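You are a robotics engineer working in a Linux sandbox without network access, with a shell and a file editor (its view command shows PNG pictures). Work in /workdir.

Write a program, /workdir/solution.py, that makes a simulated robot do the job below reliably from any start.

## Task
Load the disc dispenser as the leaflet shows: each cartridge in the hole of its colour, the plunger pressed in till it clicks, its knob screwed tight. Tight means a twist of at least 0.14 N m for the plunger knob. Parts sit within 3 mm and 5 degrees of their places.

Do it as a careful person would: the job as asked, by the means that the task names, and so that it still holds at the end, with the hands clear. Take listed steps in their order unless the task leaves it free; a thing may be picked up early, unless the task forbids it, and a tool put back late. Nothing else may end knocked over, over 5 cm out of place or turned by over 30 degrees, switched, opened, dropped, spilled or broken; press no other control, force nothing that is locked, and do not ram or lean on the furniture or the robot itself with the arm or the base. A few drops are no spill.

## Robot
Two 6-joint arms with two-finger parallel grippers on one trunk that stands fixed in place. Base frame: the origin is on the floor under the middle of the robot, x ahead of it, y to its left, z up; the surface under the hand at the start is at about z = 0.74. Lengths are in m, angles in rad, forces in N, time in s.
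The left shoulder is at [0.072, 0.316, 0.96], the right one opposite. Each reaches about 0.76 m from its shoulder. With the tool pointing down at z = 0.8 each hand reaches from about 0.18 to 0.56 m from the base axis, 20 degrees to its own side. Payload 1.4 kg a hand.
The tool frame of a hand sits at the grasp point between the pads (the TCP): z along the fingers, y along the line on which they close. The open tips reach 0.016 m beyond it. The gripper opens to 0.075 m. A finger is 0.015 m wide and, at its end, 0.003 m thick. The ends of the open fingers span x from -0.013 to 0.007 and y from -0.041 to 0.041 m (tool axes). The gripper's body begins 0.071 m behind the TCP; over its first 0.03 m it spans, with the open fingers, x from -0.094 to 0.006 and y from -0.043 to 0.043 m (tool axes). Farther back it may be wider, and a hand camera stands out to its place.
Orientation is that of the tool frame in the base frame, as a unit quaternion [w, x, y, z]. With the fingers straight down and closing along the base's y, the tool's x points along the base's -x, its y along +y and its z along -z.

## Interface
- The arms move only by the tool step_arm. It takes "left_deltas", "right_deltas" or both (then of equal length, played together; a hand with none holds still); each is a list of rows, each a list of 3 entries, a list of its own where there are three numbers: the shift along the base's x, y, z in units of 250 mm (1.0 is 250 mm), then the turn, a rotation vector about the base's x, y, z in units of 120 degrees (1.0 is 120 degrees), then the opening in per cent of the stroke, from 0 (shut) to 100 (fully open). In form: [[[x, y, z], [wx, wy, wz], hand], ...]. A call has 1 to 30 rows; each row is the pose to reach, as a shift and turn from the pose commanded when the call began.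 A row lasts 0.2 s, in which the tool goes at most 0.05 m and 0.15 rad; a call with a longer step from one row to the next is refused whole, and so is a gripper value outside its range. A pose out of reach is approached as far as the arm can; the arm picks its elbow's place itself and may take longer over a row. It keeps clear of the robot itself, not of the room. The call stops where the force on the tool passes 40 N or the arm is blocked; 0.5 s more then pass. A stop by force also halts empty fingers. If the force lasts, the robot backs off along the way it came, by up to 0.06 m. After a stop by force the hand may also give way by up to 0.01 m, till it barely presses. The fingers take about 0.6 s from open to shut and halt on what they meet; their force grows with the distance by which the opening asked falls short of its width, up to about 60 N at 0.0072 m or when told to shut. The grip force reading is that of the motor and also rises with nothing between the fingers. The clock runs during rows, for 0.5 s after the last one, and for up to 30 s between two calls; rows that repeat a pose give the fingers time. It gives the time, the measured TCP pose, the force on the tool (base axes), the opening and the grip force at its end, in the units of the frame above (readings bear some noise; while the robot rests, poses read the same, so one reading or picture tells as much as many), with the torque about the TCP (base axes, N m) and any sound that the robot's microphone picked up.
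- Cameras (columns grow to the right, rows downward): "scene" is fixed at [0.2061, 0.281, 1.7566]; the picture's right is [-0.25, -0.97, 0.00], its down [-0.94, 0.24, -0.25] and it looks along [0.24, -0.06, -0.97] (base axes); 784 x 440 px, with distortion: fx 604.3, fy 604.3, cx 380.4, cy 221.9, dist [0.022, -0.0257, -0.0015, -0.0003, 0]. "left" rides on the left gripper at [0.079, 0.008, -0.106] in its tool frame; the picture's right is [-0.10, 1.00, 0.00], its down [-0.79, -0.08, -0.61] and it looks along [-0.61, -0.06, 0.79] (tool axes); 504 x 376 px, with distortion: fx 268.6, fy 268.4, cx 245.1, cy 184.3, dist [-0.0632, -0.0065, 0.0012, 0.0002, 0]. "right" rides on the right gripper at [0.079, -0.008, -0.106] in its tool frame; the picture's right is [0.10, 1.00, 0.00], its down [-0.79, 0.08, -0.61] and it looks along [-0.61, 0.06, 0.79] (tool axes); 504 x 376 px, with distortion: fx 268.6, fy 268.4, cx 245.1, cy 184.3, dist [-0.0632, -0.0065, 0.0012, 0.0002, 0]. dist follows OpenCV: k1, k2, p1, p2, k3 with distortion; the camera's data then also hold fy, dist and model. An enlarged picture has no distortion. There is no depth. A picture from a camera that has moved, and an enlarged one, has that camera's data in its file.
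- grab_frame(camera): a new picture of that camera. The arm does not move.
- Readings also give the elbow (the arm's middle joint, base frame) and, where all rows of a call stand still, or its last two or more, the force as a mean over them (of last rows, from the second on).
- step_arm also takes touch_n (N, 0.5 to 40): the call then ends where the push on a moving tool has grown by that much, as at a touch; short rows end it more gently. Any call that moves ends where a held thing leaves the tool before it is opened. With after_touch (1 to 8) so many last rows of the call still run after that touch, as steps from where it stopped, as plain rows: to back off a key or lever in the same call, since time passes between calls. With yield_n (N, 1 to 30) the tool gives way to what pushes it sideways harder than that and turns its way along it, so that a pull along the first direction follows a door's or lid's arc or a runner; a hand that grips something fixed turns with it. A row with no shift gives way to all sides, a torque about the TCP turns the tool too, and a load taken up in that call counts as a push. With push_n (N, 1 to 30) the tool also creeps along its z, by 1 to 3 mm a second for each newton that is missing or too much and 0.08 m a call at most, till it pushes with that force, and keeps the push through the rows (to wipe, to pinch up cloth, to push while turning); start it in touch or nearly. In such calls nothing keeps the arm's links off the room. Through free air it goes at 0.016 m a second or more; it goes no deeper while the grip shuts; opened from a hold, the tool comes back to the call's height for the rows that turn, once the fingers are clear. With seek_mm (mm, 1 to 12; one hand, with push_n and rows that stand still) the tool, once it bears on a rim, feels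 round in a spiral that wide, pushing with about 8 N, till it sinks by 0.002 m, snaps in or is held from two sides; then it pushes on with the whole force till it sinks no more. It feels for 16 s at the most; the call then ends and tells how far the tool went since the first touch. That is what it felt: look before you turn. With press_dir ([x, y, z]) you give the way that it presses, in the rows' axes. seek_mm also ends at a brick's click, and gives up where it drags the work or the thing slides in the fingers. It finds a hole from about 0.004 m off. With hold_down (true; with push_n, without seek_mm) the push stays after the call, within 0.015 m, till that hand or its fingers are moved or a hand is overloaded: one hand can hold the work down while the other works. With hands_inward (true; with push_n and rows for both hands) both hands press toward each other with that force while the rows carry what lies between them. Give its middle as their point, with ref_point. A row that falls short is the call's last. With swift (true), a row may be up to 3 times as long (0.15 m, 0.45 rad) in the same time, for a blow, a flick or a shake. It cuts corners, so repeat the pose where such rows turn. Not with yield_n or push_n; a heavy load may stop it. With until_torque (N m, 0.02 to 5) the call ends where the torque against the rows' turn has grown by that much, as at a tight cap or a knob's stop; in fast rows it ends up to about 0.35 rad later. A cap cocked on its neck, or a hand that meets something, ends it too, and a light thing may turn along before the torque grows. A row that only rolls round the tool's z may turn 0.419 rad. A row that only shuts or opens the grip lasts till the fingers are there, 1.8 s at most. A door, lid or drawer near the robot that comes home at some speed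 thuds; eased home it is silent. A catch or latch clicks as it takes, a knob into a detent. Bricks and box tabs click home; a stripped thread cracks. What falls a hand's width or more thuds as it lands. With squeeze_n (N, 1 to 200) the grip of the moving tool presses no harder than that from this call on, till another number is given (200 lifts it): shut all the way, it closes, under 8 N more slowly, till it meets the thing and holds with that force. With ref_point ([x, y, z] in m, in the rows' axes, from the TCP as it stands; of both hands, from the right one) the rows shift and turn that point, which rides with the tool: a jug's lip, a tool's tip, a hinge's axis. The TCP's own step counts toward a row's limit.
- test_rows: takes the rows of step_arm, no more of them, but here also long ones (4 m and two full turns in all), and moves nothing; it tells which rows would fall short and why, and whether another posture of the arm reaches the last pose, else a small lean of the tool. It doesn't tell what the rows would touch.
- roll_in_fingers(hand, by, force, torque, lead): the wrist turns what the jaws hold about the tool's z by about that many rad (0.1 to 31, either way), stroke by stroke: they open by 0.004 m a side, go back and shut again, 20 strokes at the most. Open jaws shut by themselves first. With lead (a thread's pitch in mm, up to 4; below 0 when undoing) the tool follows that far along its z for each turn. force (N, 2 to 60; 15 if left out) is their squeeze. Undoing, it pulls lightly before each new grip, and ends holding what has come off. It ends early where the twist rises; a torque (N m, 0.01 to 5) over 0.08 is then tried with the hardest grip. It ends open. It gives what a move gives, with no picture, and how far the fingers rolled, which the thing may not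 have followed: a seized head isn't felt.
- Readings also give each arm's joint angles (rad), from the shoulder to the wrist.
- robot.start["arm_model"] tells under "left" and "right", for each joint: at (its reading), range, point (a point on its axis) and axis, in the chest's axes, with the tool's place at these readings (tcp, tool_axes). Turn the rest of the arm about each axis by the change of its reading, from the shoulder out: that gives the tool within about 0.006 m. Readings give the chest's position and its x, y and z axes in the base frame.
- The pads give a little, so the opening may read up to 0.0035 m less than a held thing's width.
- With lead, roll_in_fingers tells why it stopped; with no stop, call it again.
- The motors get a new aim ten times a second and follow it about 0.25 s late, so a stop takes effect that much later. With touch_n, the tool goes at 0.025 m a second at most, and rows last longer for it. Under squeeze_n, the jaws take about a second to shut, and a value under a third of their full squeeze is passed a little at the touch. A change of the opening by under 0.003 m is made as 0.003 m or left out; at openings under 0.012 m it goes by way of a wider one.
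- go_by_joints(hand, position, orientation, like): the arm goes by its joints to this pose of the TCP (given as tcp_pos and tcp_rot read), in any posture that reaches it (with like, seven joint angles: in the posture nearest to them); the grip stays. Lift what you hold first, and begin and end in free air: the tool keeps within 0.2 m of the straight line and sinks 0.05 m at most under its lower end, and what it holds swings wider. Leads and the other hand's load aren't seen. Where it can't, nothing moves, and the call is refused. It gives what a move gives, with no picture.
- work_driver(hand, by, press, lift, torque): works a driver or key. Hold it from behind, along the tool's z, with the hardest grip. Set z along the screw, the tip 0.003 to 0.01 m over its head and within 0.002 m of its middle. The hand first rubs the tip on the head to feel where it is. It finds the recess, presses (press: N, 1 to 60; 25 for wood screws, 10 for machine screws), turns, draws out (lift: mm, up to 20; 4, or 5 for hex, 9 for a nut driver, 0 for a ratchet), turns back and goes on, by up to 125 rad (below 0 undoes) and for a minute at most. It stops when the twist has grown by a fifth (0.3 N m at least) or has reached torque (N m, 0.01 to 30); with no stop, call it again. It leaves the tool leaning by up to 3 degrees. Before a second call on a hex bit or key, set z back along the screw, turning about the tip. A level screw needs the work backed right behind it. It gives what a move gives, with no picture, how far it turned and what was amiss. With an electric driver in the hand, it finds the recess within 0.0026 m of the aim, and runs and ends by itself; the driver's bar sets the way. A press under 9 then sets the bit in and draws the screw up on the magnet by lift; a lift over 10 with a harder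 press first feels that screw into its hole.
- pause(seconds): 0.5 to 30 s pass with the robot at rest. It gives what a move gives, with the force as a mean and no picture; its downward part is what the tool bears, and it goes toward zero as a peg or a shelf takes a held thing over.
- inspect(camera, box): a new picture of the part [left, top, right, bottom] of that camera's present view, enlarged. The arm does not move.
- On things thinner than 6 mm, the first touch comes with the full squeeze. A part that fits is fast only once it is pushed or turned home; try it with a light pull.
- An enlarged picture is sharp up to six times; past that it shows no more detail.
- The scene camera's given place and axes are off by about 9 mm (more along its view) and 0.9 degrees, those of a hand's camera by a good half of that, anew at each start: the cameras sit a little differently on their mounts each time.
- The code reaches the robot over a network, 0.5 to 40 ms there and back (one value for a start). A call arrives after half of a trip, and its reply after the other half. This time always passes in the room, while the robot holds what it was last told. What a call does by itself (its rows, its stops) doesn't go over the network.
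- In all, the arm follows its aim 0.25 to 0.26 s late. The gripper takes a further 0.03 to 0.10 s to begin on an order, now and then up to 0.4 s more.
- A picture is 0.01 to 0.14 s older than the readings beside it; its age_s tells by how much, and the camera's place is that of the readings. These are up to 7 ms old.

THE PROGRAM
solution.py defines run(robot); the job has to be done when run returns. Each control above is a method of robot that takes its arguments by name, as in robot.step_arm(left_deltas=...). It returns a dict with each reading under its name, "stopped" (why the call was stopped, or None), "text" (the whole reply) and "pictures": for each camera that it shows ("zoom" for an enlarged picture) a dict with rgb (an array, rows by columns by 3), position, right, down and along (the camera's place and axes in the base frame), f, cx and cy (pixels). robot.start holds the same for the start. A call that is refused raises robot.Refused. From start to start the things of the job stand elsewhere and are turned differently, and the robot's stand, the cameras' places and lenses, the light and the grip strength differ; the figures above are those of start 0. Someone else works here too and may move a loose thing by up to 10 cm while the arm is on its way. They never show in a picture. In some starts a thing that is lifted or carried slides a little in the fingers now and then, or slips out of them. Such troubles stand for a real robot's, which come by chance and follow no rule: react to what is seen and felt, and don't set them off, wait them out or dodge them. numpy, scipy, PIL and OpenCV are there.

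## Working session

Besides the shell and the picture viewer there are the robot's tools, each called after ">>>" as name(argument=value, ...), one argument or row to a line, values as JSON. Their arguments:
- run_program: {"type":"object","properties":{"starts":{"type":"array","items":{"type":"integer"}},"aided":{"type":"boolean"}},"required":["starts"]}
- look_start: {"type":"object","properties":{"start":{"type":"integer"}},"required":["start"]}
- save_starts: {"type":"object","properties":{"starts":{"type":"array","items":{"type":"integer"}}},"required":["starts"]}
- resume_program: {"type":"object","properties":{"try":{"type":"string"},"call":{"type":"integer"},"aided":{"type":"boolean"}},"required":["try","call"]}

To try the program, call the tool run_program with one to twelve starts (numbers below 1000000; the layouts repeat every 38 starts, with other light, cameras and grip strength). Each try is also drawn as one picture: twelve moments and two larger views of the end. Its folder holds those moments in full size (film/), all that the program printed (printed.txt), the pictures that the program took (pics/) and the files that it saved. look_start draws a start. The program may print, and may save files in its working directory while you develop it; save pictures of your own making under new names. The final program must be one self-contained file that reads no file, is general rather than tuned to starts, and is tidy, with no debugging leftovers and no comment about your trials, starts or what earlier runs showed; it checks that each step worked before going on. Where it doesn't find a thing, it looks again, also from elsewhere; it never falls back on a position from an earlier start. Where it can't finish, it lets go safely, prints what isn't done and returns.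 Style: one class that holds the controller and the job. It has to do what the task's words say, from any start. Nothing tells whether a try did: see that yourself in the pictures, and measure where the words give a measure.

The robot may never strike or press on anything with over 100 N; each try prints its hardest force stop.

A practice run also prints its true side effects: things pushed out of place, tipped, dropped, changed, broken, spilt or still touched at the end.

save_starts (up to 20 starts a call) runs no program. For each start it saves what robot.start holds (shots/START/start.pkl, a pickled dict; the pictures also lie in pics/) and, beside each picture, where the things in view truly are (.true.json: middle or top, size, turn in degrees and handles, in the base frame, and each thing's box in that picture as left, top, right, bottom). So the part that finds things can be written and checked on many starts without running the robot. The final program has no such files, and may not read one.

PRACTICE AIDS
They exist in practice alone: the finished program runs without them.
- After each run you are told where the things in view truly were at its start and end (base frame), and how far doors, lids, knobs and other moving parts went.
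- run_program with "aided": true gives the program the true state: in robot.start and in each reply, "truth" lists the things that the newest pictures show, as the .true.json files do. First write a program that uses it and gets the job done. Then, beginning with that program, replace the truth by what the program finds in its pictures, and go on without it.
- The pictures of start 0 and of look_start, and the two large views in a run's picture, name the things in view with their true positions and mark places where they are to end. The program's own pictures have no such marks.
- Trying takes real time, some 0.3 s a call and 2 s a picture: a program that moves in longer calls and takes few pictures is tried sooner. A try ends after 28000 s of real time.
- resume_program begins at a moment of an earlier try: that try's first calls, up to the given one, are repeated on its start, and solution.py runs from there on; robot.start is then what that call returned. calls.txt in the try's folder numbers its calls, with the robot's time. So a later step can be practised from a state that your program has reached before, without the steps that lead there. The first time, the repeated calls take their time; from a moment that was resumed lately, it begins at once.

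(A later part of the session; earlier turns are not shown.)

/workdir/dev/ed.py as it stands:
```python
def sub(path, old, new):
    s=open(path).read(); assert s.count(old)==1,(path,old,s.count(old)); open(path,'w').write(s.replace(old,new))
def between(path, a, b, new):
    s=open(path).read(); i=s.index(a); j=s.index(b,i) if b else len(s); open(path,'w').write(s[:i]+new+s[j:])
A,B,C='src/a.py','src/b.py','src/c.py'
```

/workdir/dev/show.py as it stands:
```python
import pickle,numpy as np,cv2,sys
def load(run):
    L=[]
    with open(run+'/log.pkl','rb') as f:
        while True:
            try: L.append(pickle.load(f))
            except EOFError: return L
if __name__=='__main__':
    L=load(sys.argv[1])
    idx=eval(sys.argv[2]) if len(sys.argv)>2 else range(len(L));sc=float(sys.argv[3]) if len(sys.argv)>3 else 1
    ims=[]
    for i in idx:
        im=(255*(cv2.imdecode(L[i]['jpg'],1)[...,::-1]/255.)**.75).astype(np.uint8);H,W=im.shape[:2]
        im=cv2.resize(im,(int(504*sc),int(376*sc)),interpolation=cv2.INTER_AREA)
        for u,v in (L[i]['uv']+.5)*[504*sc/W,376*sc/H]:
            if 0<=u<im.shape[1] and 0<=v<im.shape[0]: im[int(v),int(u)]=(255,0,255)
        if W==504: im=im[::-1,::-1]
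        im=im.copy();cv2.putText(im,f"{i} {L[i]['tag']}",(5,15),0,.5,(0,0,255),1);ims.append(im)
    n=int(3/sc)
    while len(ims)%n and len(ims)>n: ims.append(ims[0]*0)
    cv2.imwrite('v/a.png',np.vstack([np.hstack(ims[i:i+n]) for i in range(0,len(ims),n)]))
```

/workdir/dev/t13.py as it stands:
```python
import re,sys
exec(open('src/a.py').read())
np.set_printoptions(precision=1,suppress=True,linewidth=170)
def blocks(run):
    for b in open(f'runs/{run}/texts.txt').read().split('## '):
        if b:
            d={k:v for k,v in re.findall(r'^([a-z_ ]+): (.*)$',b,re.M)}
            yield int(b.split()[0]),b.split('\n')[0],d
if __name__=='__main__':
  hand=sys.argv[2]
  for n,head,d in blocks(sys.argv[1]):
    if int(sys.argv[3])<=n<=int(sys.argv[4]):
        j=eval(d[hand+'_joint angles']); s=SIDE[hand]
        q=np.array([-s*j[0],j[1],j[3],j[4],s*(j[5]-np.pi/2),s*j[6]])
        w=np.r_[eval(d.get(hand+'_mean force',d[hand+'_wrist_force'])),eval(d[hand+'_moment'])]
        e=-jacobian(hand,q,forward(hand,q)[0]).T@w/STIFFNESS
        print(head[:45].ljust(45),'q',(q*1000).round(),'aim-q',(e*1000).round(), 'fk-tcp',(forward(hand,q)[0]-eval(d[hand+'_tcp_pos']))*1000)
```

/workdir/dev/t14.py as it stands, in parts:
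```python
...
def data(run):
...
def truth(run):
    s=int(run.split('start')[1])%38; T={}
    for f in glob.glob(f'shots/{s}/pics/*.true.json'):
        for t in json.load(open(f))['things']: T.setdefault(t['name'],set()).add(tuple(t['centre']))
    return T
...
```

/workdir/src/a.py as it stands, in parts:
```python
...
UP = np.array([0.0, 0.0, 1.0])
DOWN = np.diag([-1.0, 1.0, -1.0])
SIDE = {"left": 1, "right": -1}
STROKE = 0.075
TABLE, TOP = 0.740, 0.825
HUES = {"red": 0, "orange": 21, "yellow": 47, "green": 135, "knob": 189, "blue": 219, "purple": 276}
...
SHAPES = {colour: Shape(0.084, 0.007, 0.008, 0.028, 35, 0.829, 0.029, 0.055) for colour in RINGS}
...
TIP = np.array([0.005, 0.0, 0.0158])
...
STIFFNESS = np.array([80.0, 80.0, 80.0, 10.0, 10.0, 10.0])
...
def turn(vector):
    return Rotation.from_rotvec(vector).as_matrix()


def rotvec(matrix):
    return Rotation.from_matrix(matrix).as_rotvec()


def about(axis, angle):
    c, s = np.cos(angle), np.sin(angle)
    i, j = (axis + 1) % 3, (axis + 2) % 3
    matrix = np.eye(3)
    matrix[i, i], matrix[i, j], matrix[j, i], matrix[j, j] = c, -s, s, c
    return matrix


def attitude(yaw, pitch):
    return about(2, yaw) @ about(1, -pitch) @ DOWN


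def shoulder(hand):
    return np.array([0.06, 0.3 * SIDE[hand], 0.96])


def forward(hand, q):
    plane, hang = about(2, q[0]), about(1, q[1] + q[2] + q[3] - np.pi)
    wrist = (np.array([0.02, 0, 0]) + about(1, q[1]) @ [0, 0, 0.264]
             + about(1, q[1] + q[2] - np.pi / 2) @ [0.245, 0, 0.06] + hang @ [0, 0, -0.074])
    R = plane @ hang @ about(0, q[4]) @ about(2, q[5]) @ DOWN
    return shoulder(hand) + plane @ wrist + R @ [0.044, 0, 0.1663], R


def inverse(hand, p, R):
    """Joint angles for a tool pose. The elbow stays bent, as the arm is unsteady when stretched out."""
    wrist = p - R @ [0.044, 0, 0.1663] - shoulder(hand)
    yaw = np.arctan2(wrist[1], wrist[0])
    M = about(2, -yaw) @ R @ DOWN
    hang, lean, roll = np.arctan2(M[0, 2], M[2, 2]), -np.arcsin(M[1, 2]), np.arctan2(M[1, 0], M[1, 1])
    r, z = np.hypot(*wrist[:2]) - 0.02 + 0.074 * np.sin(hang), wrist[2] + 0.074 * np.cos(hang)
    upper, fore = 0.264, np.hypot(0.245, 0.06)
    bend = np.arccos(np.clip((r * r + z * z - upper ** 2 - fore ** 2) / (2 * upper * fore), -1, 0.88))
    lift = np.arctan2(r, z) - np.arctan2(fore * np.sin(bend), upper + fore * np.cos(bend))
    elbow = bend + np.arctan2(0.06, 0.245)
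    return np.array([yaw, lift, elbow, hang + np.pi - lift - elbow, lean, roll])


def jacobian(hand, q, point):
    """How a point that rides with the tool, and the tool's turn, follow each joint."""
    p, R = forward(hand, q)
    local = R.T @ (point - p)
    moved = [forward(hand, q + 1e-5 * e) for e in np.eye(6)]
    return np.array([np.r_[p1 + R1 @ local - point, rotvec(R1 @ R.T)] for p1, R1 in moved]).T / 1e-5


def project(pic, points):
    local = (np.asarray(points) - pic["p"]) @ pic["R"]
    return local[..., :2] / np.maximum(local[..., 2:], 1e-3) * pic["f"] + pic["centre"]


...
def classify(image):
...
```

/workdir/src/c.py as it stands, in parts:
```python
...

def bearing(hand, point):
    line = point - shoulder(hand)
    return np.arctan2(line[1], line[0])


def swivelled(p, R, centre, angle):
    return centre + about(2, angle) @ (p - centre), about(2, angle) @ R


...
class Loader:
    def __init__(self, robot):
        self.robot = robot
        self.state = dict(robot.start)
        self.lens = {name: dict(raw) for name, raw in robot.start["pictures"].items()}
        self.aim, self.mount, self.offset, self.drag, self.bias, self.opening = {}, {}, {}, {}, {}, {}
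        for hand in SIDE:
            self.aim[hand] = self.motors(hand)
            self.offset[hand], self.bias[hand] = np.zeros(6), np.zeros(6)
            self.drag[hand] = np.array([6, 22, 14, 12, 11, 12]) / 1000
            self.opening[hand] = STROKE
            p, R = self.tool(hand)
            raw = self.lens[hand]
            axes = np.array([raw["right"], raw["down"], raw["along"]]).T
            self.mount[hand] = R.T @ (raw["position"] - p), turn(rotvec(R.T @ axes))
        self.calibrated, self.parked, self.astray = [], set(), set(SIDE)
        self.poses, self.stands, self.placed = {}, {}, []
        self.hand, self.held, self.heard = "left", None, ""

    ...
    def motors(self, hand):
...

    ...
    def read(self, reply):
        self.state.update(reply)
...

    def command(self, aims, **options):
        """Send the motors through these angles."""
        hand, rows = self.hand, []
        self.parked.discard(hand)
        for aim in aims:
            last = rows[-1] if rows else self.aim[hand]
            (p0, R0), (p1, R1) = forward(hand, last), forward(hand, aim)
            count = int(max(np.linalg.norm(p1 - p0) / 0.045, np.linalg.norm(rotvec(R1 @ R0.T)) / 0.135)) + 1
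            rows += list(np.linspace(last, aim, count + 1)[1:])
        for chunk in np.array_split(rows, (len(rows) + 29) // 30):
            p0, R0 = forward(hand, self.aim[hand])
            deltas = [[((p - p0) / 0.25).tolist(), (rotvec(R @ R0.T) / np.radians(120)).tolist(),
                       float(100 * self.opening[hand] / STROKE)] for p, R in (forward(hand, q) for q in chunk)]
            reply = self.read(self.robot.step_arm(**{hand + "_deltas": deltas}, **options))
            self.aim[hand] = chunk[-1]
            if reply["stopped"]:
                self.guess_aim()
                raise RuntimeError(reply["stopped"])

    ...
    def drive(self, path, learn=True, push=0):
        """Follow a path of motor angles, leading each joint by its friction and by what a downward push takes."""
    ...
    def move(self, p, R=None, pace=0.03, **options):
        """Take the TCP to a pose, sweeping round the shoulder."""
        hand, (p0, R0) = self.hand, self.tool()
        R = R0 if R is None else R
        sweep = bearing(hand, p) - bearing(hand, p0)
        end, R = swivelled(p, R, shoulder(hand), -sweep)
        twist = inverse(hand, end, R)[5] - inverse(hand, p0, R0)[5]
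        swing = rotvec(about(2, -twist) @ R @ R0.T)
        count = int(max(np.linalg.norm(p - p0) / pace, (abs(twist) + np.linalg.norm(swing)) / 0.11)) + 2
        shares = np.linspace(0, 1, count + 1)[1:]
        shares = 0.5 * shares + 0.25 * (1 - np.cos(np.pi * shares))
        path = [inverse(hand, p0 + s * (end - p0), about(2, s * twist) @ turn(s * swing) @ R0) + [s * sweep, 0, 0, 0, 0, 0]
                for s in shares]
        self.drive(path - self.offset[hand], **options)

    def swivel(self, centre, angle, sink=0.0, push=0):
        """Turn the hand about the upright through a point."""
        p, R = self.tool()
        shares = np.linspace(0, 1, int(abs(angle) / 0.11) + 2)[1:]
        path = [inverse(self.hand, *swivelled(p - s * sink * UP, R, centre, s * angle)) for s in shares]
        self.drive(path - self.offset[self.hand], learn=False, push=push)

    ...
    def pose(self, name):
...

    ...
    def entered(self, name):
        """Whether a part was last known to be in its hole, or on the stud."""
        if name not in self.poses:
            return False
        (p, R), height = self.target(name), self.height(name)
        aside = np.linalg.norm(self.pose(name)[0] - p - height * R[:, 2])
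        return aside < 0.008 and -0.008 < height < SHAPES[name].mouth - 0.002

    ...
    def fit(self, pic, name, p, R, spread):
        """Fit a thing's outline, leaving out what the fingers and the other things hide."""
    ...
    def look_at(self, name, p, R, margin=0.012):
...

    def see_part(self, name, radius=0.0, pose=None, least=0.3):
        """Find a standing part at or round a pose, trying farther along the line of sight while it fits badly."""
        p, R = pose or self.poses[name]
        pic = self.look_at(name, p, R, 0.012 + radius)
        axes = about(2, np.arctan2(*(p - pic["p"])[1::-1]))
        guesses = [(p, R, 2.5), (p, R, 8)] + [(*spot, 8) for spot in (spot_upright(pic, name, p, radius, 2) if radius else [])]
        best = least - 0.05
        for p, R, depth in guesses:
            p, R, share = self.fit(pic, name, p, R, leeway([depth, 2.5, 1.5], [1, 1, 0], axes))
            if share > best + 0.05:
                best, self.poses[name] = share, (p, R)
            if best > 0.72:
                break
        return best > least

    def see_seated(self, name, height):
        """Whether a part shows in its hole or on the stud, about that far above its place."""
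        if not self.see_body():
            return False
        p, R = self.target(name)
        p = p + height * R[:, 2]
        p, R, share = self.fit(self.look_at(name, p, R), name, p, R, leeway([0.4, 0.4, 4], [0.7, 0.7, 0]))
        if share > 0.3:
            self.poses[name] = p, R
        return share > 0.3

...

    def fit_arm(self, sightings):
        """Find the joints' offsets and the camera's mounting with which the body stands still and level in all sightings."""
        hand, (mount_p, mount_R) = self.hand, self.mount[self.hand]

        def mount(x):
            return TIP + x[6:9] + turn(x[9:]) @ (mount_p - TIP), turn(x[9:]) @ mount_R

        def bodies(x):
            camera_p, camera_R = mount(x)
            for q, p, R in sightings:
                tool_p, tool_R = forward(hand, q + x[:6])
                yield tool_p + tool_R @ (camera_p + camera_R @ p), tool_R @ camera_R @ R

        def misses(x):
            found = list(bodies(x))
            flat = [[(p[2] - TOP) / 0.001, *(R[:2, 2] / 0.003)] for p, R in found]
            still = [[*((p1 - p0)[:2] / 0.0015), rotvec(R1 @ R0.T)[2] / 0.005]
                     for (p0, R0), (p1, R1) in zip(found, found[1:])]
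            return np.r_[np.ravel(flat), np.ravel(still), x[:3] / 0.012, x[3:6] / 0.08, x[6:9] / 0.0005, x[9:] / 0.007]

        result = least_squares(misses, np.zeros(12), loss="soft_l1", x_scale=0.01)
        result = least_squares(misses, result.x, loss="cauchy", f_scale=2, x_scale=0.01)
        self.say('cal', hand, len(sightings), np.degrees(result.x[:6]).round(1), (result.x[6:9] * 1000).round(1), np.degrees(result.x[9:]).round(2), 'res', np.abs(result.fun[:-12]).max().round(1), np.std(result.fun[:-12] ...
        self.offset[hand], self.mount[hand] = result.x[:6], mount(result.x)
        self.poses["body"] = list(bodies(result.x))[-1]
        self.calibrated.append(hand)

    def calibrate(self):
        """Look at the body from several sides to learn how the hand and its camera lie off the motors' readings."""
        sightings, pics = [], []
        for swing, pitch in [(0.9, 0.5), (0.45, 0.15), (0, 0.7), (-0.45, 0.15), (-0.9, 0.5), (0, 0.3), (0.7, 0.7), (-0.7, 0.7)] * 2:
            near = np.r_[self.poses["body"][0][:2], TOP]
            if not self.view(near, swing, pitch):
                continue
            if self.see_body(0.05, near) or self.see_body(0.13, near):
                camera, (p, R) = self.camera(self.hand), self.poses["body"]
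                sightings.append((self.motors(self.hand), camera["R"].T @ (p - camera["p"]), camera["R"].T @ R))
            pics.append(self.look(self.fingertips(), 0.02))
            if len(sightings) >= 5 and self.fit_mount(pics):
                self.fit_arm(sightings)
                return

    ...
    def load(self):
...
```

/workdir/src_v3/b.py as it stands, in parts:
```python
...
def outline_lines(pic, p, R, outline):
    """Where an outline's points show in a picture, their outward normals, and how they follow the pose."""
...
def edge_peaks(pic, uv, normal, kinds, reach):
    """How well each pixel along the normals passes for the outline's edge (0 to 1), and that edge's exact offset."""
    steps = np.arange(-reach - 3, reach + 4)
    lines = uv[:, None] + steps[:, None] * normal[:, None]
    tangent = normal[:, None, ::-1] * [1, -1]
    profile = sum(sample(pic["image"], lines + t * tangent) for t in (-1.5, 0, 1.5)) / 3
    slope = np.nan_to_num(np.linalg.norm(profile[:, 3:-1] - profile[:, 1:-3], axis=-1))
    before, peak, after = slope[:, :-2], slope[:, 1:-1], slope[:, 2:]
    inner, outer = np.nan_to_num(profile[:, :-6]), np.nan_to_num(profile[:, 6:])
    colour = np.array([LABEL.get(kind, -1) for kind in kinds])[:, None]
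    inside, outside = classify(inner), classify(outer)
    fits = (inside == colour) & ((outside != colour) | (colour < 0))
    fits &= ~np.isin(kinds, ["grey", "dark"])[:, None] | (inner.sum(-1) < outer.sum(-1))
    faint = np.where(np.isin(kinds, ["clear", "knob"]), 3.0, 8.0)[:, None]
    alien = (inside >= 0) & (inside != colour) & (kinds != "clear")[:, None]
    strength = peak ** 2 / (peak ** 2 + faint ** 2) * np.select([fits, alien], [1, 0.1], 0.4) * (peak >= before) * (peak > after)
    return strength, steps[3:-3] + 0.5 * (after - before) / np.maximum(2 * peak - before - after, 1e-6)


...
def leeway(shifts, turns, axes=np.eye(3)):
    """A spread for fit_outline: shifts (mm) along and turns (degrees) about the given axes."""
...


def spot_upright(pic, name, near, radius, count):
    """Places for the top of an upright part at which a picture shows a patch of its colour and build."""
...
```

```bash
cd /workdir && cat > dev/t16.py <<'E'
from t14 import *
def fit1(h,S,m0,home,prior):
    def world(x,e):
        cR=turn(x[9:12])@m0[1]; cp=TIP+x[6:9]+turn(x[9:12])@(m0[0]-TIP); tp,tR=forward(h,e['q']+x[:6])
        if home is not None: tp=tp+forward(h,home)[0]-forward(h,home+x[:6])[0]+[0,0,x[12]]
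        return tp+tR@(cp+cR@e['lp']),tR@cR@e['lR']
    def misses(x):
        f=[world(x,e) for e in S]
        return np.r_[np.ravel([[(p[2]-TOP)/.001,*(R[:2,2]/.003)] for p,R in f]),np.ravel([[*((p1-p0)[:2]/.0015),rotvec(R1@R0.T)[2]/.005] for (p0,R0),(p1,R1) in zip(f,f[1:])]),x[:3]/prior,x[3:6]/.08,x[6:9]/.0005,x[9:12]/.007,x[12]/.003]
    res=least_squares(misses,np.zeros(13),loss='soft_l1',x_scale=.01)
    res=least_squares(misses,res.x,loss='cauchy',f_scale=2,x_scale=.01)
    return res.x,lambda e:world(res.x,e)
tot={}
for run in sorted(os.path.basename(r) for r in glob.glob('runs/02[13]_*')):
    D,tcal=data(run); T=truth(run)
    if 'dispenser body' not in T: continue
    body=np.array(list(T['dispenser body'])[0])
    for h in tcal:
        by={}
        for e in D:
            if e['name']=='body' and e['hand']==h and e['t']<=tcal[h] and e['share']>.5: by[e['n']]=e
        S=list(by.values())[-5:]
        m=[e for e in D if e['hand']==h and e['t']>tcal[h]+1]
        m0=(m[0]['mount'][0] if m else S[-1]['mount'][0],S[0]['mount'][1])
        line=run+' '+h[0]
        for tag,home,prior in [('old',None,.012),('r.3',(0.3,0.95,0),.012),('r.4',(0.4,0.95,0),.012),('r.3 tight',(0.3,0.95,0),.006),('p.2',(0.35,0.95,.2),.006)]:
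            if home: home=inverse(h,np.array([home[0]+.06,.3*SIDE[h],home[1]]),attitude(0,home[2]))
            x,W=fit1(h,S,m0,home,prior)
            be=(np.mean([W(e)[0] for e in S],0)-body)[:2]*1000
            out=[be*[1,SIDE[h]]]
            for nm,key,dz,lim in [('knob','plunger knob',.016,.82),('plunger','dispenser plunger',.058,.88)]:
                k=[e for e in D if e['name']==nm and e['hand']==h and e['share']>.6 and e['held'] is None and e['p'][2]<lim and e['tp'][2]<lim]
                out.append((W(k[0])[0]-list(T[key])[0]-[0,0,dz])*1000 if k and key in T else np.full(3,np.nan))
            tot.setdefault(tag,[]).append(np.concatenate(out))
            if tag=='r.3 tight': print(line,np.concatenate(out).round(),np.degrees(x[:6]),(x[12]*1000).round(1),flush=True)
for t in tot: print(t,np.nanmean(tot[t],0),np.sqrt(np.nanmean(np.square(tot[t]),0)))
E
python3 dev/t16.py
```

```text
021_start0 l [ 4. -0. nan nan nan  7. -1.  3.] [-0.  -0.1  0.2  2.7  1.5  0.4] 1.9
021_start0 r [12. -3.  6. -5. -2. nan nan nan] [ 0.   0.2  0.1 -3.  -5.4 -1.6] -1.4
021_start1 r [ 2. -3.  2. -1.  1.  0.  1. -0.] [ 0.  -0.1  0.1 -2.9  0.8 -0.7] -0.2
021_start1 l [ 1. -3. nan nan nan nan nan nan] [-0.   0.   0.1 -0.1 -1.  -1.5] -1.3
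021_start12 r [ 2. -2. nan nan nan  2. -0. -0.] [-0.   0.   0.1  3.   0.3  2.6] -0.2
021_start12 l [ 6. -1.  4. -1.  3. nan nan nan] [-0.  -0.   0.1  1.   1.4  3.4] -2.1
021_start18 l [ 3. -2. nan nan nan  0. -3.  3.] [-0.  -0.   0.1  2.9 -0.8 -0.9] -1.5
021_start18 r [ 3. -4.  4. -0. -0. nan nan nan] [ 0.   0.   0.  -1.1 -0.3  2.2] -2.0
021_start29 r [ 3. -3.  2. -1.  0. nan nan nan] [ 0.   0.1  0.1  0.9  0.2 -0.3] -0.5
021_start29 l [ 4. -2. nan nan nan  3. -3.  2.] [ 0.   0.1  0.1  3.5  0.6 -1. ] 0.6
021_start30 l [ 4.  0. nan nan nan  3. -2.  0.] [ 0.   0.1  0.1  0.9  1.3 -1.1] 0.1
021_start30 r [ 1. -4.  3.  2. -3. nan nan nan] [ 0.   0.1  0.1  1.7  1.4 -2.3] -1.9
021_start5 r [ 5. -4.  3. -0.  1. nan nan nan] [ 0.   0.1 -0.1 -3.5 -1.5  4.6] -1.0
021_start5 l [ 5. -1. nan nan nan  3. -2.  2.] [-0.  -0.1  0.1 -0.5  1.9  2.1] -1.3
021_start6 r [ 4. -3.  5.  3. -2.  4.  1. -1.] [-0.  -0.1  0.1  0.9 -0.9  4.3] -2.3
021_start6 l [ 2. -3. nan nan nan nan nan nan] [-0.   0.1  0.1 -2.  -0.3 -2.5] -2.0
021_start8 r [ 3. -0.  1.  3.  1.  2. -0.  1.] [ 0.   0.   0.1 -0.6 -0.6 -2.9] -0.8
021_start8 l [ 4. -2. nan nan nan nan nan nan] [-0.   0.1  0.1  1.2 -0.4  1.2] -1.4
021_start9 r [ 5. -3.  9.  4.  4.  7.  1.  0.] [ 0.  -0.4  0.1 -0.6 -2.9  0.5] -0.4
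021_start9 l [ 6. -3. nan nan nan nan nan nan] [-0.   0.2  0.1  2.8  0.5 -3.2] -3.0
023_start0 l [ 4. -1. nan nan nan  7. -1.  3.] [-0.  -0.   0.2  2.7  1.5  0.4] 1.8
023_start0 r [11. -3.  4. -5. -2. nan nan nan] [ 0.   0.1  0.  -2.9 -5.3 -1.7] -1.8
023_start10 r [ 1. -1. nan nan nan  0. -0. -0.] [-0.   0.1  0.  -1.  -0.4  1. ] 0.2
023_start10 l [ 4. -3. nan nan nan nan nan nan] [-0.   0.2  0.  -1.7  0.9 -3.2] -1.9
023_start11 r [ 3. -3.  2.  0. -1. nan nan nan] [ 0.  -0.   0.2 -1.5 -1.4 -1.1] -2.1
023_start11 l [ 8. -2. nan nan nan  9. -1. -0.] [-0.  -0.1  0.1  5.5  2.1 -2.9] -0.9
023_start14 r [ 3. -1.  6.  2.  3.  1. -1.  1.] [ 0.  -0.2  0.1 -1.9 -1.   0. ] -0.1
023_start14 l [ 5. -2.  4. -2. -1. nan nan nan] [-0.   0.   0.1  3.   1.1  1. ] -1.9
023_start15 l [ 5. -1. nan nan nan  5. -6.  4.] [ 0.   0.1  0.1  3.8  0.9 -1.4] 0.1
023_start15 r [ 1. -4. nan nan nan nan nan nan] [ 0.   0.1  0.   1.1  0.7 -0.2] -2.2
023_start16 l [ 3.  0.  4. -1.  4.  2.  0.  1.] [ 0.   0.   0.1 -2.4  0.7  1.1] -0.4
023_start16 r [ 1. -2. nan nan nan nan nan nan] [-0.   0.1  0.  -0.4  0.2  0.7] -1.6
023_start17 r [ 5. -2.  3.  1.  0.  3. -0. -1.] [ 0.  -0.1  0.1 -1.  -2.5  2.4] -1.7
023_start17 l [ 3. -2. nan nan nan nan nan nan] [ 0.   0.2  0.1  4.3 -0.2 -2. ] -0.9
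023_start18 l [ 3. -1. nan nan nan -0. -4.  3.] [-0.  -0.   0.2  2.8 -0.8 -1. ] -1.6
023_start18 r [ 3. -4. nan nan nan nan nan nan] [ 0.   0.2 -0.  -1.2 -0.2  2.2] -2.3
023_start19 r [ 1. -2.  1.  0.  0. nan nan nan] [-0.   0.2  0.1 -1.2  0.4 -1.6] -0.1
023_start19 l [ 2. -1. nan nan nan -0. -3.  2.] [-0.  -0.   0.1 -1.5 -0.1  1.8] -1.8
023_start20 r [4. 0. 2. 3. 0. 0. 2. 2.] [ 0.  -0.   0.1  3.7  1.7 -2.2] 1.0
023_start20 l [-3. -2. nan nan nan nan nan nan] [-0.   0.1 -0.  -5.5 -0.5  0.5] -5.5
023_start21 r [ 4. -4.  1. -0. -2.  2.  1. -2.] [ 0.   0.1  0.2 -3.  -1.6  1.2] -1.4
023_start21 l [ 5. -2. nan nan nan nan nan nan] [-0.   0.1  0.1 -0.8  1.5  1. ] -2.3
023_start5 r [ 5. -4.  2. -0.  1.  3.  1.  0.] [ 0.   0.1 -0.  -3.6 -1.5  4.7] -0.7
023_start5 l [ 4. -1. nan nan nan nan nan nan] [-0.  -0.1  0.  -0.5  1.9  2.2] -1.4
old [ 3.1  0.3  6.8 -2.9  0.3 -0.2 -1.1  1. ] [11.   4.4 11.7  7.7  2.  10.4  4.9  1.9]
r.3 [ 3.7 -2.3  3.2  0.   0.4  2.8 -0.8  1. ] [4.4 2.6 3.8 2.1 2.  3.9 2.  1.8]
r.4 [ 3.5 -2.2  3.1  0.   0.4  2.5 -0.8  1. ] [4.3 2.5 3.7 2.2 2.  3.6 2.  1.8]
r.3 tight [ 3.7 -2.2  3.5  0.1  0.3  3.  -0.9  0.9] [4.4 2.5 4.  2.2 1.9 4.  2.1 1.8]
p.2 [ 3.8 -2.2  3.5  0.1  0.2  3.1 -0.9  0.9] [4.5 2.5 4.  2.2 1.9 4.1 2.1 1.8]
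```

```bash
cd /workdir && for f in runs/02[013]_*/say.txt; do awk '/knob plan/{k=1} k&&/dived|placed|lifted/{print FILENAME, $0} /strokes/{k=0}' $f | cut -c6-130; done | grep -v lifted | head -70
```

```text
020_start1/say.txt  587   dived [-0.3 -0.2  3.6] top [-10.6  -0.1  -4. ] lean [1.3 0.6] #377
020_start1/say.txt  590   placed 5.7
020_start12/say.txt  417   dived [-0.4  0.9  0.4] top [-16.1  -0.6  -4.8] lean [ 0.9 -0.4] #285
020_start12/say.txt  419   dived [-1.4  1.6  0.5] top [-16.2  -0.6  -4.7] lean [ 0.9 -0.3] #288
020_start12/say.txt  421   dived [-3.   3.   6.2] top [-16.1  -0.7  -4.8] lean [ 0.8 -0.1] #291
020_start12/say.txt  433   dived [ 0.2 -0.5  0.4] top [-16.1  -0.6  -4.8] lean [ 0.5 -0.3] #307
020_start12/say.txt  435   dived [ 0.2 -0.4  0.4] top [-16.1  -0.6  -4.8] lean [ 0.3 -0.3] #310
020_start12/say.txt  436   dived [-0.  -0.3  0.4] top [-16.1  -0.6  -4.8] lean [ 0.3 -0.3] #313
020_start12/say.txt  446   dived [-0.3 -0.1  0.4] top [-16.2  -0.6  -4.8] lean [ 0.6 -0.2] #325
020_start12/say.txt  448   dived [-0.4  0.   0.4] top [-16.2  -0.6  -4.8] lean [ 0.4 -0.2] #328
020_start12/say.txt  450   dived [-0.6  0.1  0.4] top [-16.2  -0.6  -4.8] lean [ 0.4 -0.3] #331
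020_start12/say.txt  457   dived [-0.3 -0.2  0.5] top [-16.1  -0.6  -4.9] lean [ 0.5 -0.3] #340
020_start12/say.txt  459   dived [-0.5  0.   0.5] top [-16.1  -0.6  -4.9] lean [ 0.4 -0.3] #343
020_start12/say.txt  461   dived [-0.7  0.1  0.5] top [-16.1  -0.6  -4.9] lean [ 0.5 -0.2] #346
020_start12/say.txt  477   dived [-0.1 -0.3  0.5] top [-16.   -0.5  -5. ] lean [ 0.5 -0.2] #364
020_start12/say.txt  478   dived [-0.4 -0.1  0.5] top [-16.1  -0.5  -5. ] lean [ 0.2 -0.1] #367
020_start12/say.txt  480   dived [-0.7  0.1  0.5] top [-16.1  -0.5  -5. ] lean [ 0.1 -0. ] #370
020_start12/say.txt  488   dived [-0.4  0.   0.5] top [-16.   -0.5  -5. ] lean [ 0.2 -0.3] #379
020_start12/say.txt  490   dived [-0.6  0.1  0.5] top [-16.   -0.5  -5. ] lean [ 0.2 -0.3] #382
020_start12/say.txt  492   dived [-0.8  0.2  0.5] top [-16.   -0.5  -5.1] lean [ 0.1 -0.2] #385
020_start12/say.txt  499   dived [ 0.2 -0.4  0.5] top [-15.9  -0.5  -5.3] lean [ 0.2 -0.2] #394
020_start12/say.txt  501   dived [-0.1 -0.2  0.5] top [-15.9  -0.5  -5.3] lean [ 0.2 -0.2] #397
020_start12/say.txt  503   dived [ 2.3 -2.1 -1.6] top [-13.4  -0.3 -10.6] lean [-3.2  1.9] #400
020_start12/say.txt  514   dived [-1.   1.4  5.7] top [-13.6  -0.3  -9.7] lean [-1.2  1.1] #415
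020_start12/say.txt  518   placed 5.5
020_start18/say.txt  503   dived [-1.7 -1.3 -1. ] top [-13.2   0.6   1.5] lean [-0.7 -0.6] #432
020_start18/say.txt  505   dived [-2.3 -1.7 -1. ] top [-13.2   0.6   1.5] lean [-0.8 -0.9] #435
020_start18/say.txt  507   dived [-2.5 -1.8 -1. ] top [-13.1   0.6   1.4] lean [-0.9 -0.9] #438
020_start18/say.txt  516   dived [-0.9 -1.1 -0.9] top [-13.1   0.4   1.4] lean [-0.1 -0.1] #450
020_start18/say.txt  518   dived [-1.8 -1.7 -0.9] top [-13.1   0.4   1.4] lean [-0.3 -0.2] #453
020_start18/say.txt  520   dived [-2.3 -2.2 -0.9] top [-12.9   0.5   1.2] lean [-0.4 -0.4] #456
020_start18/say.txt  534   dived [-1.9 -1.7 -1. ] top [-13.1   0.5   1.3] lean [ 0.3 -0. ] #477
020_start18/say.txt  536   dived [-2.7 -2.4 -0.9] top [-13.2   0.6   1.4] lean [ 0.1 -0. ] #480
020_start18/say.txt  548   dived [-1.2 -1.5  5.7] top [-13.    0.5   1.3] lean [ 0.1 -0.2] #495
020_start18/say.txt  552   placed 6.0
020_start2/say.txt  492   dived [0.1 0.2 5.1] top [-6.   1.2 -5.8] lean [ 0.2 -1. ] #387
020_start2/say.txt  496   placed 5.1
020_start29/say.txt  605   dived [-0.6 -0.  -0. ] top [-17.8   0.5  -3.9] lean [-0.3  0.9] #439
020_start29/say.txt  607   dived [-0.8 -0.2 -0. ] top [-17.8   0.5  -4. ] lean [-0.5  0.7] #442
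020_start29/say.txt  609   dived [-0.9 -0.3  0.1] top [-17.9   0.5  -3.8] lean [-0.3  0.8] #445
020_start29/say.txt  618   dived [0.3 0.1 0. ] top [-17.9   0.5  -3.9] lean [0.5 0. ] #457
020_start29/say.txt  620   dived [ 0.2  0.1 -0. ] top [-17.8   0.5  -3.9] lean [ 0.5 -0. ] #460
020_start29/say.txt  622   dived [-0.6 -0.4 -0. ] top [-17.8   0.5  -3.9] lean [ 0.3 -0.2] #463
020_start29/say.txt  633   dived [-0.2 -0.3 -0.1] top [-17.8   0.5  -4.1] lean [0.5 0.3] #478
020_start29/say.txt  635   dived [-0.7 -0.6  0.1] top [-17.9   0.5  -3.9] lean [0.  0.1] #481
020_start29/say.txt  636   dived [-0.8 -0.7  0.1] top [-17.9   0.5  -3.8] lean [0. 0.] #484
020_start29/say.txt  646   dived [-0.6 -0.1  0. ] top [-17.8   0.5  -4.1] lean [-0.1  0.3] #496
020_start29/say.txt  648   dived [-0.8 -0.2  0. ] top [-17.8   0.5  -4.1] lean [-0.1  0.4] #499
020_start29/say.txt  649   dived [-2.4 -1.2  3.2] top [-17.8   0.5  -4.1] lean [-0.3  0.3] #502
020_start29/say.txt  654   placed 5.6
020_start33/say.txt  407   dived [-0.1 -0.1  5.4] top [-6.5  0.3 -7.4] lean [-0.6 -0.2] #274
020_start33/say.txt  410   placed 5.6
020_start4/say.txt  533   dived [-0.   0.   5.3] top [-4.8  2.3 -9. ] lean [-0.5 -0.3] #420
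020_start4/say.txt  536   placed 5.6
021_start0/say.txt  436   dived 0.3 8.0 [-0.3 -0.1  5.8] top [-6.   0.1 -4.5] lean [-0.1 -0.4] #470
021_start0/say.txt  442   placed 5.6
021_start1/say.txt  454   dived 0.3 8.0 [0.  0.5 3.7] top [-10.2   0.1  -5. ] lean [0.8 0.6] #298
021_start1/say.txt  459   placed 5.7
021_start12/say.txt  422   dived 0.3 8.0 [-1.4  0.9  6.5] top [-11.1  -0.3  -5.2] lean [ 0.6 -0.3] #316
021_start12/say.txt  427   placed 5.6
021_start18/say.txt  453   dived 0.3 8.0 [0.2 0.  7.2] top [-7.6 -0.2 -2.7] lean [0.5 0.3] #467
021_start18/say.txt  459   placed 5.2
021_start29/say.txt  452   dived 0.3 8.0 [-0.8 -0.4  5.8] top [-3.6  0.5  2.3] lean [-0.8 -0.6] #320
021_start29/say.txt  458   placed 5.6
021_start30/say.txt  457   dived 0.3 8.0 [-0.4 -0.2  5.6] top [-9.   0.4 -3.5] lean [-0.2 -0.3] #473
021_start30/say.txt  462   placed 5.6
021_start5/say.txt  432   dived 0.3 8.0 [-0.7 -0.7  4.5] top [-7.4  0.1 -5.7] lean [0.4 0.1] #350
021_start5/say.txt  437   placed 5.7
021_start6/say.txt  412   dived 0.3 8.0 [-0.2 -0.   5.4] top [-4.9  0.1 -7.7] lean [-0.6 -0.1] #251
021_start6/say.txt  417   placed 5.4
```

```bash
cd /workdir && python3 - <<'E'
import re
exec(open('dev/ed.py').read())
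s=open(A).read()
s=s.replace('''def shoulder(hand):
    return np.array([0.06, 0.3 * SIDE[hand], 0.96])


''','')
s=s.replace('def forward(hand, q)','def forward(shoulder, q)').replace('def inverse(hand, p, R)','def inverse(shoulder, p, R)').replace('def jacobian(hand, q, point)','def jacobian(shoulder, q, point)')
s=s.replace('shoulder(hand)','shoulder').replace('forward(hand, q','forward(shoulder, q')
s=s.replace('STROKE = 0.075\n','SHOULDER = {hand: np.array([0.06, 0.3 * side, 0.96]) for hand, side in SIDE.items()}\nSTROKE = 0.075\n')
open(A,'w').write(s)
s=open(C).read()
s=s.replace('''def bearing(hand, point):
    line = point - shoulder(hand)
''','''def bearing(shoulder, point):
    line = point - shoulder
''')
open(C,'w').write(s)
E
grep -nE "forward\(|inverse\(|jacobian\(|bearing\(|shoulder\(" src/c.py
```

```text
43:def bearing(shoulder, point):
89:        return forward(hand, self.motors(hand) + self.offset[hand])
105:            (p0, R0), (p1, R1) = forward(hand, last), forward(hand, aim)
109:            p0, R0 = forward(hand, self.aim[hand])
111:                       float(100 * self.opening[hand] / STROKE)] for p, R in (forward(hand, q) for q in chunk)]
122:        self.aim[hand] = q - np.r_[force @ jacobian(hand, q, forward(hand, q)[0])[:3, :3], 0, 0, 0] / STIFFNESS
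142:            centres -= [push * jacobian(hand, q, forward(hand, q)[0])[2] / STIFFNESS for q in path + self.offset[hand]]
157:        sweep = bearing(hand, p) - bearing(hand, p0)
158:        end, R = swivelled(p, R, shoulder(hand), -sweep)
159:        twist = inverse(hand, end, R)[5] - inverse(hand, p0, R0)[5]
164:        path = [inverse(hand, p0 + s * (end - p0), about(2, s * twist) @ turn(s * swing) @ R0) + [s * sweep, 0, 0, 0, 0, 0]
172:        path = [inverse(self.hand, *swivelled(p - s * sink * UP, R, centre, s * angle)) for s in shares]
382:            R = attitude(bearing(self.hand, point) + swing * (1 - ease ** 2), pitch + ease * (0.9 - pitch))
393:        return min(self.calibrated or SIDE, key=lambda hand: np.linalg.norm(point - shoulder(hand)) - 0.08 * (hand == self.hand))
458:                tool_p, tool_R = forward(hand, q + x[:6])
494:        q = inverse(hand, p, R) - self.offset[hand]
504:            tool_p, tool_R = grasp_pose(name, p, R, attitude(bearing(hand, p) + swing, pitch))
611:                far = max(np.linalg.norm(p - shoulder(hand)) for hand in self.calibrated)
642:    def tip_jacobian(self):
644:        return jacobian(self.hand, self.motors(self.hand) + self.offset[self.hand], p - R[:, 2] * SHAPES[self.held[0]].length)[:3]
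653:            error, J = self.mouth_error() + beyond * sight / np.linalg.norm(sight), self.tip_jacobian()
674:                self.nudge(np.r_[0, (error[2] - depth) / self.tip_jacobian()[2, 1], 0, 0, 0, 0], learn=False)
769:            yaws = bearing(hand, centre) + np.arange(-1.3, 1.31, 0.05)
```

```bash
cd /workdir && python3 - <<'E'
exec(open('dev/ed.py').read())
sub(C,'''        self.aim, self.mount, self.offset, self.drag, self.bias, self.opening = {}, {}, {}, {}, {}, {}
''','''        self.shoulder = dict(SHOULDER)
        self.aim, self.mount, self.offset, self.drag, self.bias, self.opening = {}, {}, {}, {}, {}, {}
''')
sub(C,'''        return forward(hand, self.motors(hand) + self.offset[hand])
''','''        return forward(self.shoulder[hand], self.motors(hand) + self.offset[hand])

    def angles(self, p, R, hand=None):
        """The motor angles for a tool pose."""
        hand = hand or self.hand
        return inverse(self.shoulder[hand], p, R) - self.offset[hand]

    def levers(self, q, point=None):
        """How the TCP, or another point that rides with the tool, follows each motor at these angles."""
        shoulder, q = self.shoulder[self.hand], q + self.offset[self.hand]
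        p, R = forward(shoulder, q)
        local = np.zeros(3) if point is None else R.T @ (point - p)
        moved = [forward(shoulder, q + 1e-5 * e) for e in np.eye(6)]
        return np.array([p1 - p + (R1 - R) @ local for p1, R1 in moved]).T / 1e-5
''')
between(A,'def jacobian(','def project(','')
sub(C,'''        hand, rows = self.hand, []
''','''        hand, shoulder, rows = self.hand, SHOULDER[self.hand], []
''')
sub(C,'forward(hand, last), forward(hand, aim)','forward(shoulder, last), forward(shoulder, aim)')
sub(C,'p0, R0 = forward(hand, self.aim[hand])','p0, R0 = forward(shoulder, self.aim[hand])')
sub(C,'(forward(hand, q) for q in chunk)','(forward(shoulder, q) for q in chunk)')
sub(C,'force @ jacobian(hand, q, forward(hand, q)[0])[:3, :3], 0','force @ self.levers(q)[:, :3], 0')
sub(C,'[push * jacobian(hand, q, forward(hand, q)[0])[2] / STIFFNESS for q in path + self.offset[hand]]','[push * self.levers(q)[2] / STIFFNESS for q in path]')
between(C,'''        hand, (p0, R0) = self.hand, self.tool()
        R = R0 if R is None''','    def swivel(','''        shoulder, (p0, R0) = self.shoulder[self.hand], self.tool()
        sweep = bearing(shoulder, p) - bearing(shoulder, p0)
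        end, R = swivelled(p, R0 if R is None else R, shoulder, -sweep)
        twist = self.angles(end, R)[5] - self.angles(p0, R0)[5]
        swing = rotvec(about(2, -twist) @ R @ R0.T)
        count = int(max(np.linalg.norm(p - p0) / pace, (abs(twist) + np.linalg.norm(swing)) / 0.11)) + 2
        shares = np.linspace(0, 1, count + 1)[1:]
        shares = 0.5 * shares + 0.25 * (1 - np.cos(np.pi * shares))
        self.drive([self.angles(p0 + s * (end - p0), about(2, s * twist) @ turn(s * swing) @ R0) + [s * sweep, 0, 0, 0, 0, 0]
                    for s in shares], **options)

''')
sub(C,'''        path = [inverse(self.hand, *swivelled(p - s * sink * UP, R, centre, s * angle)) for s in shares]
        self.drive(path - self.offset[self.hand], learn=False, push=push)
''','''        self.drive([self.angles(*swivelled(p - s * sink * UP, R, centre, s * angle)) for s in shares], learn=False, push=push)
''')
sub(C,'attitude(bearing(self.hand, point) + swing','attitude(bearing(SHOULDER[self.hand], point) + swing')
sub(C,'np.linalg.norm(point - shoulder(hand)) - 0.08','np.linalg.norm(point - SHOULDER[hand]) - 0.08')
sub(C,'q = inverse(hand, p, R) - self.offset[hand]','q = self.angles(p, R, hand)')
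sub(C,'attitude(bearing(hand, p) + swing, pitch)','attitude(bearing(self.shoulder[hand], p) + swing, pitch)')
sub(C,'np.linalg.norm(p - shoulder(hand)) for','np.linalg.norm(p - SHOULDER[hand]) for')
sub(C,'jacobian(self.hand, self.motors(self.hand) + self.offset[self.hand], p - R[:, 2] * SHAPES[self.held[0]].length)[:3]','self.levers(self.motors(self.hand), p - R[:, 2] * SHAPES[self.held[0]].length)')
sub(C,'yaws = bearing(hand, centre)','yaws = bearing(self.shoulder[hand], centre)')
between(C,'    def fit_arm(self, sightings):','    def calibrate(','''    def fit_arm(self, sightings):
        """Find the joints' offsets and the camera's mounting with which the body stands still and level in all sightings.

        The shoulder is shifted so that the TCP's reading stays true with the hand hanging straight ahead.
        """
        hand, (mount_p, mount_R) = self.hand, self.mount[self.hand]
        ahead = np.array([0.35, 0, 0])
        home = inverse(np.zeros(3), ahead, DOWN)

        def shoulder(x):
            return forward(np.zeros(3), home)[0] - forward(-SHOULDER[hand] - x[12] * UP, home + x[:6])[0]

        def mount(x):
            return TIP + x[6:9] + turn(x[9:12]) @ (mount_p - TIP), turn(x[9:12]) @ mount_R

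        def bodies(x):
            camera_p, camera_R = mount(x)
            for q, p, R in sightings:
                tool_p, tool_R = forward(shoulder(x), q + x[:6])
                yield tool_p + tool_R @ (camera_p + camera_R @ p), tool_R @ camera_R @ R

        def misses(x):
            found = list(bodies(x))
            flat = [[(p[2] - TOP) / 0.001, *(R[:2, 2] / 0.003)] for p, R in found]
            still = [[*((p1 - p0)[:2] / 0.0015), rotvec(R1 @ R0.T)[2] / 0.005]
                     for (p0, R0), (p1, R1) in zip(found, found[1:])]
            return np.r_[np.ravel(flat), np.ravel(still), x / np.repeat([0.01, 0.08, 0.0005, 0.007, 0.003], [3, 3, 3, 3, 1])]

        result = least_squares(misses, np.zeros(13), loss="soft_l1", x_scale=0.01)
        result = least_squares(misses, result.x, loss="cauchy", f_scale=2, x_scale=0.01)
        self.offset[hand], self.mount[hand], self.shoulder[hand] = result.x[:6], mount(result.x), shoulder(result.x)
        self.poses["body"] = list(bodies(result.x))[-1]
        self.say('cal', hand, len(sightings), np.degrees(result.x[:6]).round(1), ((shoulder(result.x) - SHOULDER[hand]) * 1000).round(1), 'res', np.abs(result.fun[:-13]).max().round(1), np.std(result.fun[:-13]).round(2), 'body', self.poses["body"][0])
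        self.calibrated.append(hand)

''')
sub(C,'''        ahead = np.array([0.35, 0, 0])
        home = inverse(np.zeros(3), ahead, DOWN)

        def shoulder(x):
            return forward(np.zeros(3), home)[0] - forward(-SHOULDER[hand] - x[12] * UP, home + x[:6])[0]
''','''        ahead = SHOULDER[hand] + [0.35, 0, 0]
        home = inverse(SHOULDER[hand], ahead, DOWN)

        def shoulder(x):
            return ahead - forward(np.zeros(3), home + x[:6])[0] + x[12] * UP
''')
sub(C,'return aside < 0.008 and -0.008 < height < SHAPES[name].mouth - 0.002','return bool(aside < 0.008 and -0.008 < height < SHAPES[name].mouth - 0.002)')
E
cat > dev/t17.py <<'E'
import sys; sys.path.insert(0,'dev')
from show import load
exec(open('src/a.py').read()+open('src/b.py').read()+open('src/c.py').read())
np.set_printoptions(precision=4,suppress=True,linewidth=170)
class Off(Loader):
    def __init__(s,e):
        s.e=e; s.poses={}; s.stands={}; s.placed=[]; s.held=None; s.hand=e['hand']; s.log=[]
    def tool(s,h=None): return s.e['tool']
    def width(s): return s.e['width']
    def look(s,*a):
        im=cv2.imdecode(s.e['jpg'],1).astype(np.float32)
        return dict(image=im,label=classify(im),**{k:s.e[k] for k in('p','R','f','centre')})
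    def note(s,name,pic,result,outline):
        s.log.append((result,outline_lines(pic,*result[:2],outline)[0]))
    def say(s,*a): pass
def draw(e,uv,tag):
    im=(255*(cv2.imdecode(e['jpg'],1)[...,::-1]/255.)**.75).astype(np.uint8);H,W=im.shape[:2]
    im=cv2.resize(im,(504,376),interpolation=cv2.INTER_AREA)
    for u,v in (uv+.5)*[504/W,376/H]:
        if 0<=u<504 and 0<=v<376: im[int(v),int(u)]=(255,0,255)
    if W==504: im=im[::-1,::-1]
    im=im.copy();cv2.putText(im,tag,(5,15),0,.5,(0,0,255),1);return im
def sheet(ims,n=3):
    while len(ims)%n: ims.append(ims[0]*0)
    cv2.imwrite('v/a.png',np.vstack([np.hstack(ims[i:i+n]) for i in range(0,len(ims),n)]))
if __name__=='__main__':
    ims=[]
    for run,idx in eval(sys.argv[1]):
        L=load('runs/'+run)
        for i in idx:
            e=L[i]; o=Off(e); ok=o.see_part(e['name'],0.0,e['pose'])
            p=o.poses.get(e['name'],e['pose'])[0]
            r=[x for x in o.log if np.allclose(x[0][0],p)] or o.log
            print(run,i,e['name'],'was %.2f'%e['q'],[round(x[0][2],2) for x in o.log],((p-e['pose'][0])*1000).round(1))
            ims.append(draw(e,r[0][1],f'{run} {i} {r[0][0][2]:.2f}'))
    sheet(ims)
E
python3 dev/t17.py "[('023_start15',[504,507,509,515]),('023_start14',[310,312,316]),('023_start10',[81,293])]"
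```

```text
023_start15 504 knob was 0.45 [0.46, 0.46] [-0.8  0.7  0.9]
023_start15 507 knob was 0.45 [0.47, 0.46] [-0.6  0.5  0.5]
023_start15 509 knob was 0.48 [0.46, 0.46] [ 0.  -0.2 -0.1]
023_start15 515 knob was 0.43 [0.49, 0.51] [ 0.3 -0.9 -0. ]
023_start14 310 knob was 0.66 [0.63, 0.63] [ 0.1 -0.1 -0. ]
023_start14 312 knob was 0.47 [0.43, 0.44] [-0.2  0.3  0.2]
023_start14 316 knob was 0.51 [0.45, 0.46] [-0.1  0.2  0.1]
023_start10 81 knob was 0.47 [0.45, 0.44] [ 0.7  0.2 -0.7]
023_start10 293 knob was 0.49 [0.47, 0.45] [-0.1 -0.  -0.1]
```

```bash
cd /workdir && python3 - <<'E'
exec(open('dev/ed.py').read())
sub(B,'''    alien = (inside >= 0) & (inside != colour) & (kinds != "clear")[:, None]
''','''    alien = (inside >= 0) & (inside != colour) & (kinds != "clear")[:, None] | (outside == colour) & (colour >= 0)
''')
between(C,'    def see_part(','    def see_seated(','''    def see_part(self, name, radius=0.0, pose=None, least=0.3):
        """Find a standing part at or round a pose, trying farther along the line of sight while it fits badly."""
        p, R = pose or self.poses[name]
        pic = self.look_at(name, p, R, 0.012 + radius)
        sight = (p - pic["p"]) / np.linalg.norm(p - pic["p"])
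        axes = about(2, np.arctan2(sight[1], sight[0]))
        spots = spot_upright(pic, name, p, radius, 2) if radius else []
        tries = [((p, R), 0.0025 * axes[:, 0], 0.72), *[(at, 0.008 * axes[:, 0], 0.72) for at in [(p, R), *spots]],
                 *[(at, 0.016 * sight, 0.6) for at in [(p, R), *spots[:1]]]]
        best = least - 0.05
        for at, depth, enough in tries:
            if best < enough:
                spread = leeway([0, 2.5, 1.5], [1, 1, 0], axes)
                spread[:3, 0] = depth
                p, R, share = self.fit(pic, name, *at, spread)
                if share > best + 0.05:
                    best, self.poses[name] = share, (p, R)
        return best > least

''')
E
python3 dev/t17.py "[('023_start15',[504,507,509,515]),('023_start14',[310,312,316]),('023_start10',[81,293])]"
```

```text
023_start15 504 knob was 0.45 [0.41, 0.53, 0.9] [-10.5   7.7  10.6]
023_start15 507 knob was 0.45 [0.4, 0.39, 0.42] [-1.   0.8  0.8]
023_start15 509 knob was 0.48 [0.4, 0.4, 0.42] [-0.5  0.1  0.1]
023_start15 515 knob was 0.43 [0.48, 0.47, 0.5] [ 0.3 -1.  -0.1]
023_start14 310 knob was 0.66 [0.65, 0.64] [ 0.  -0.1 -0. ]
023_start14 312 knob was 0.47 [0.42, 0.42, 0.44] [-0.2  0.3  0.2]
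023_start14 316 knob was 0.51 [0.45, 0.47, 0.45] [-0.1  0.2  0.1]
023_start10 81 knob was 0.47 [0.47, 0.44, 0.45] [ 0.8  0.3 -0.8]
023_start10 293 knob was 0.49 [0.48, 0.48, 0.48] [-0.1 -0.  -0.1]
```

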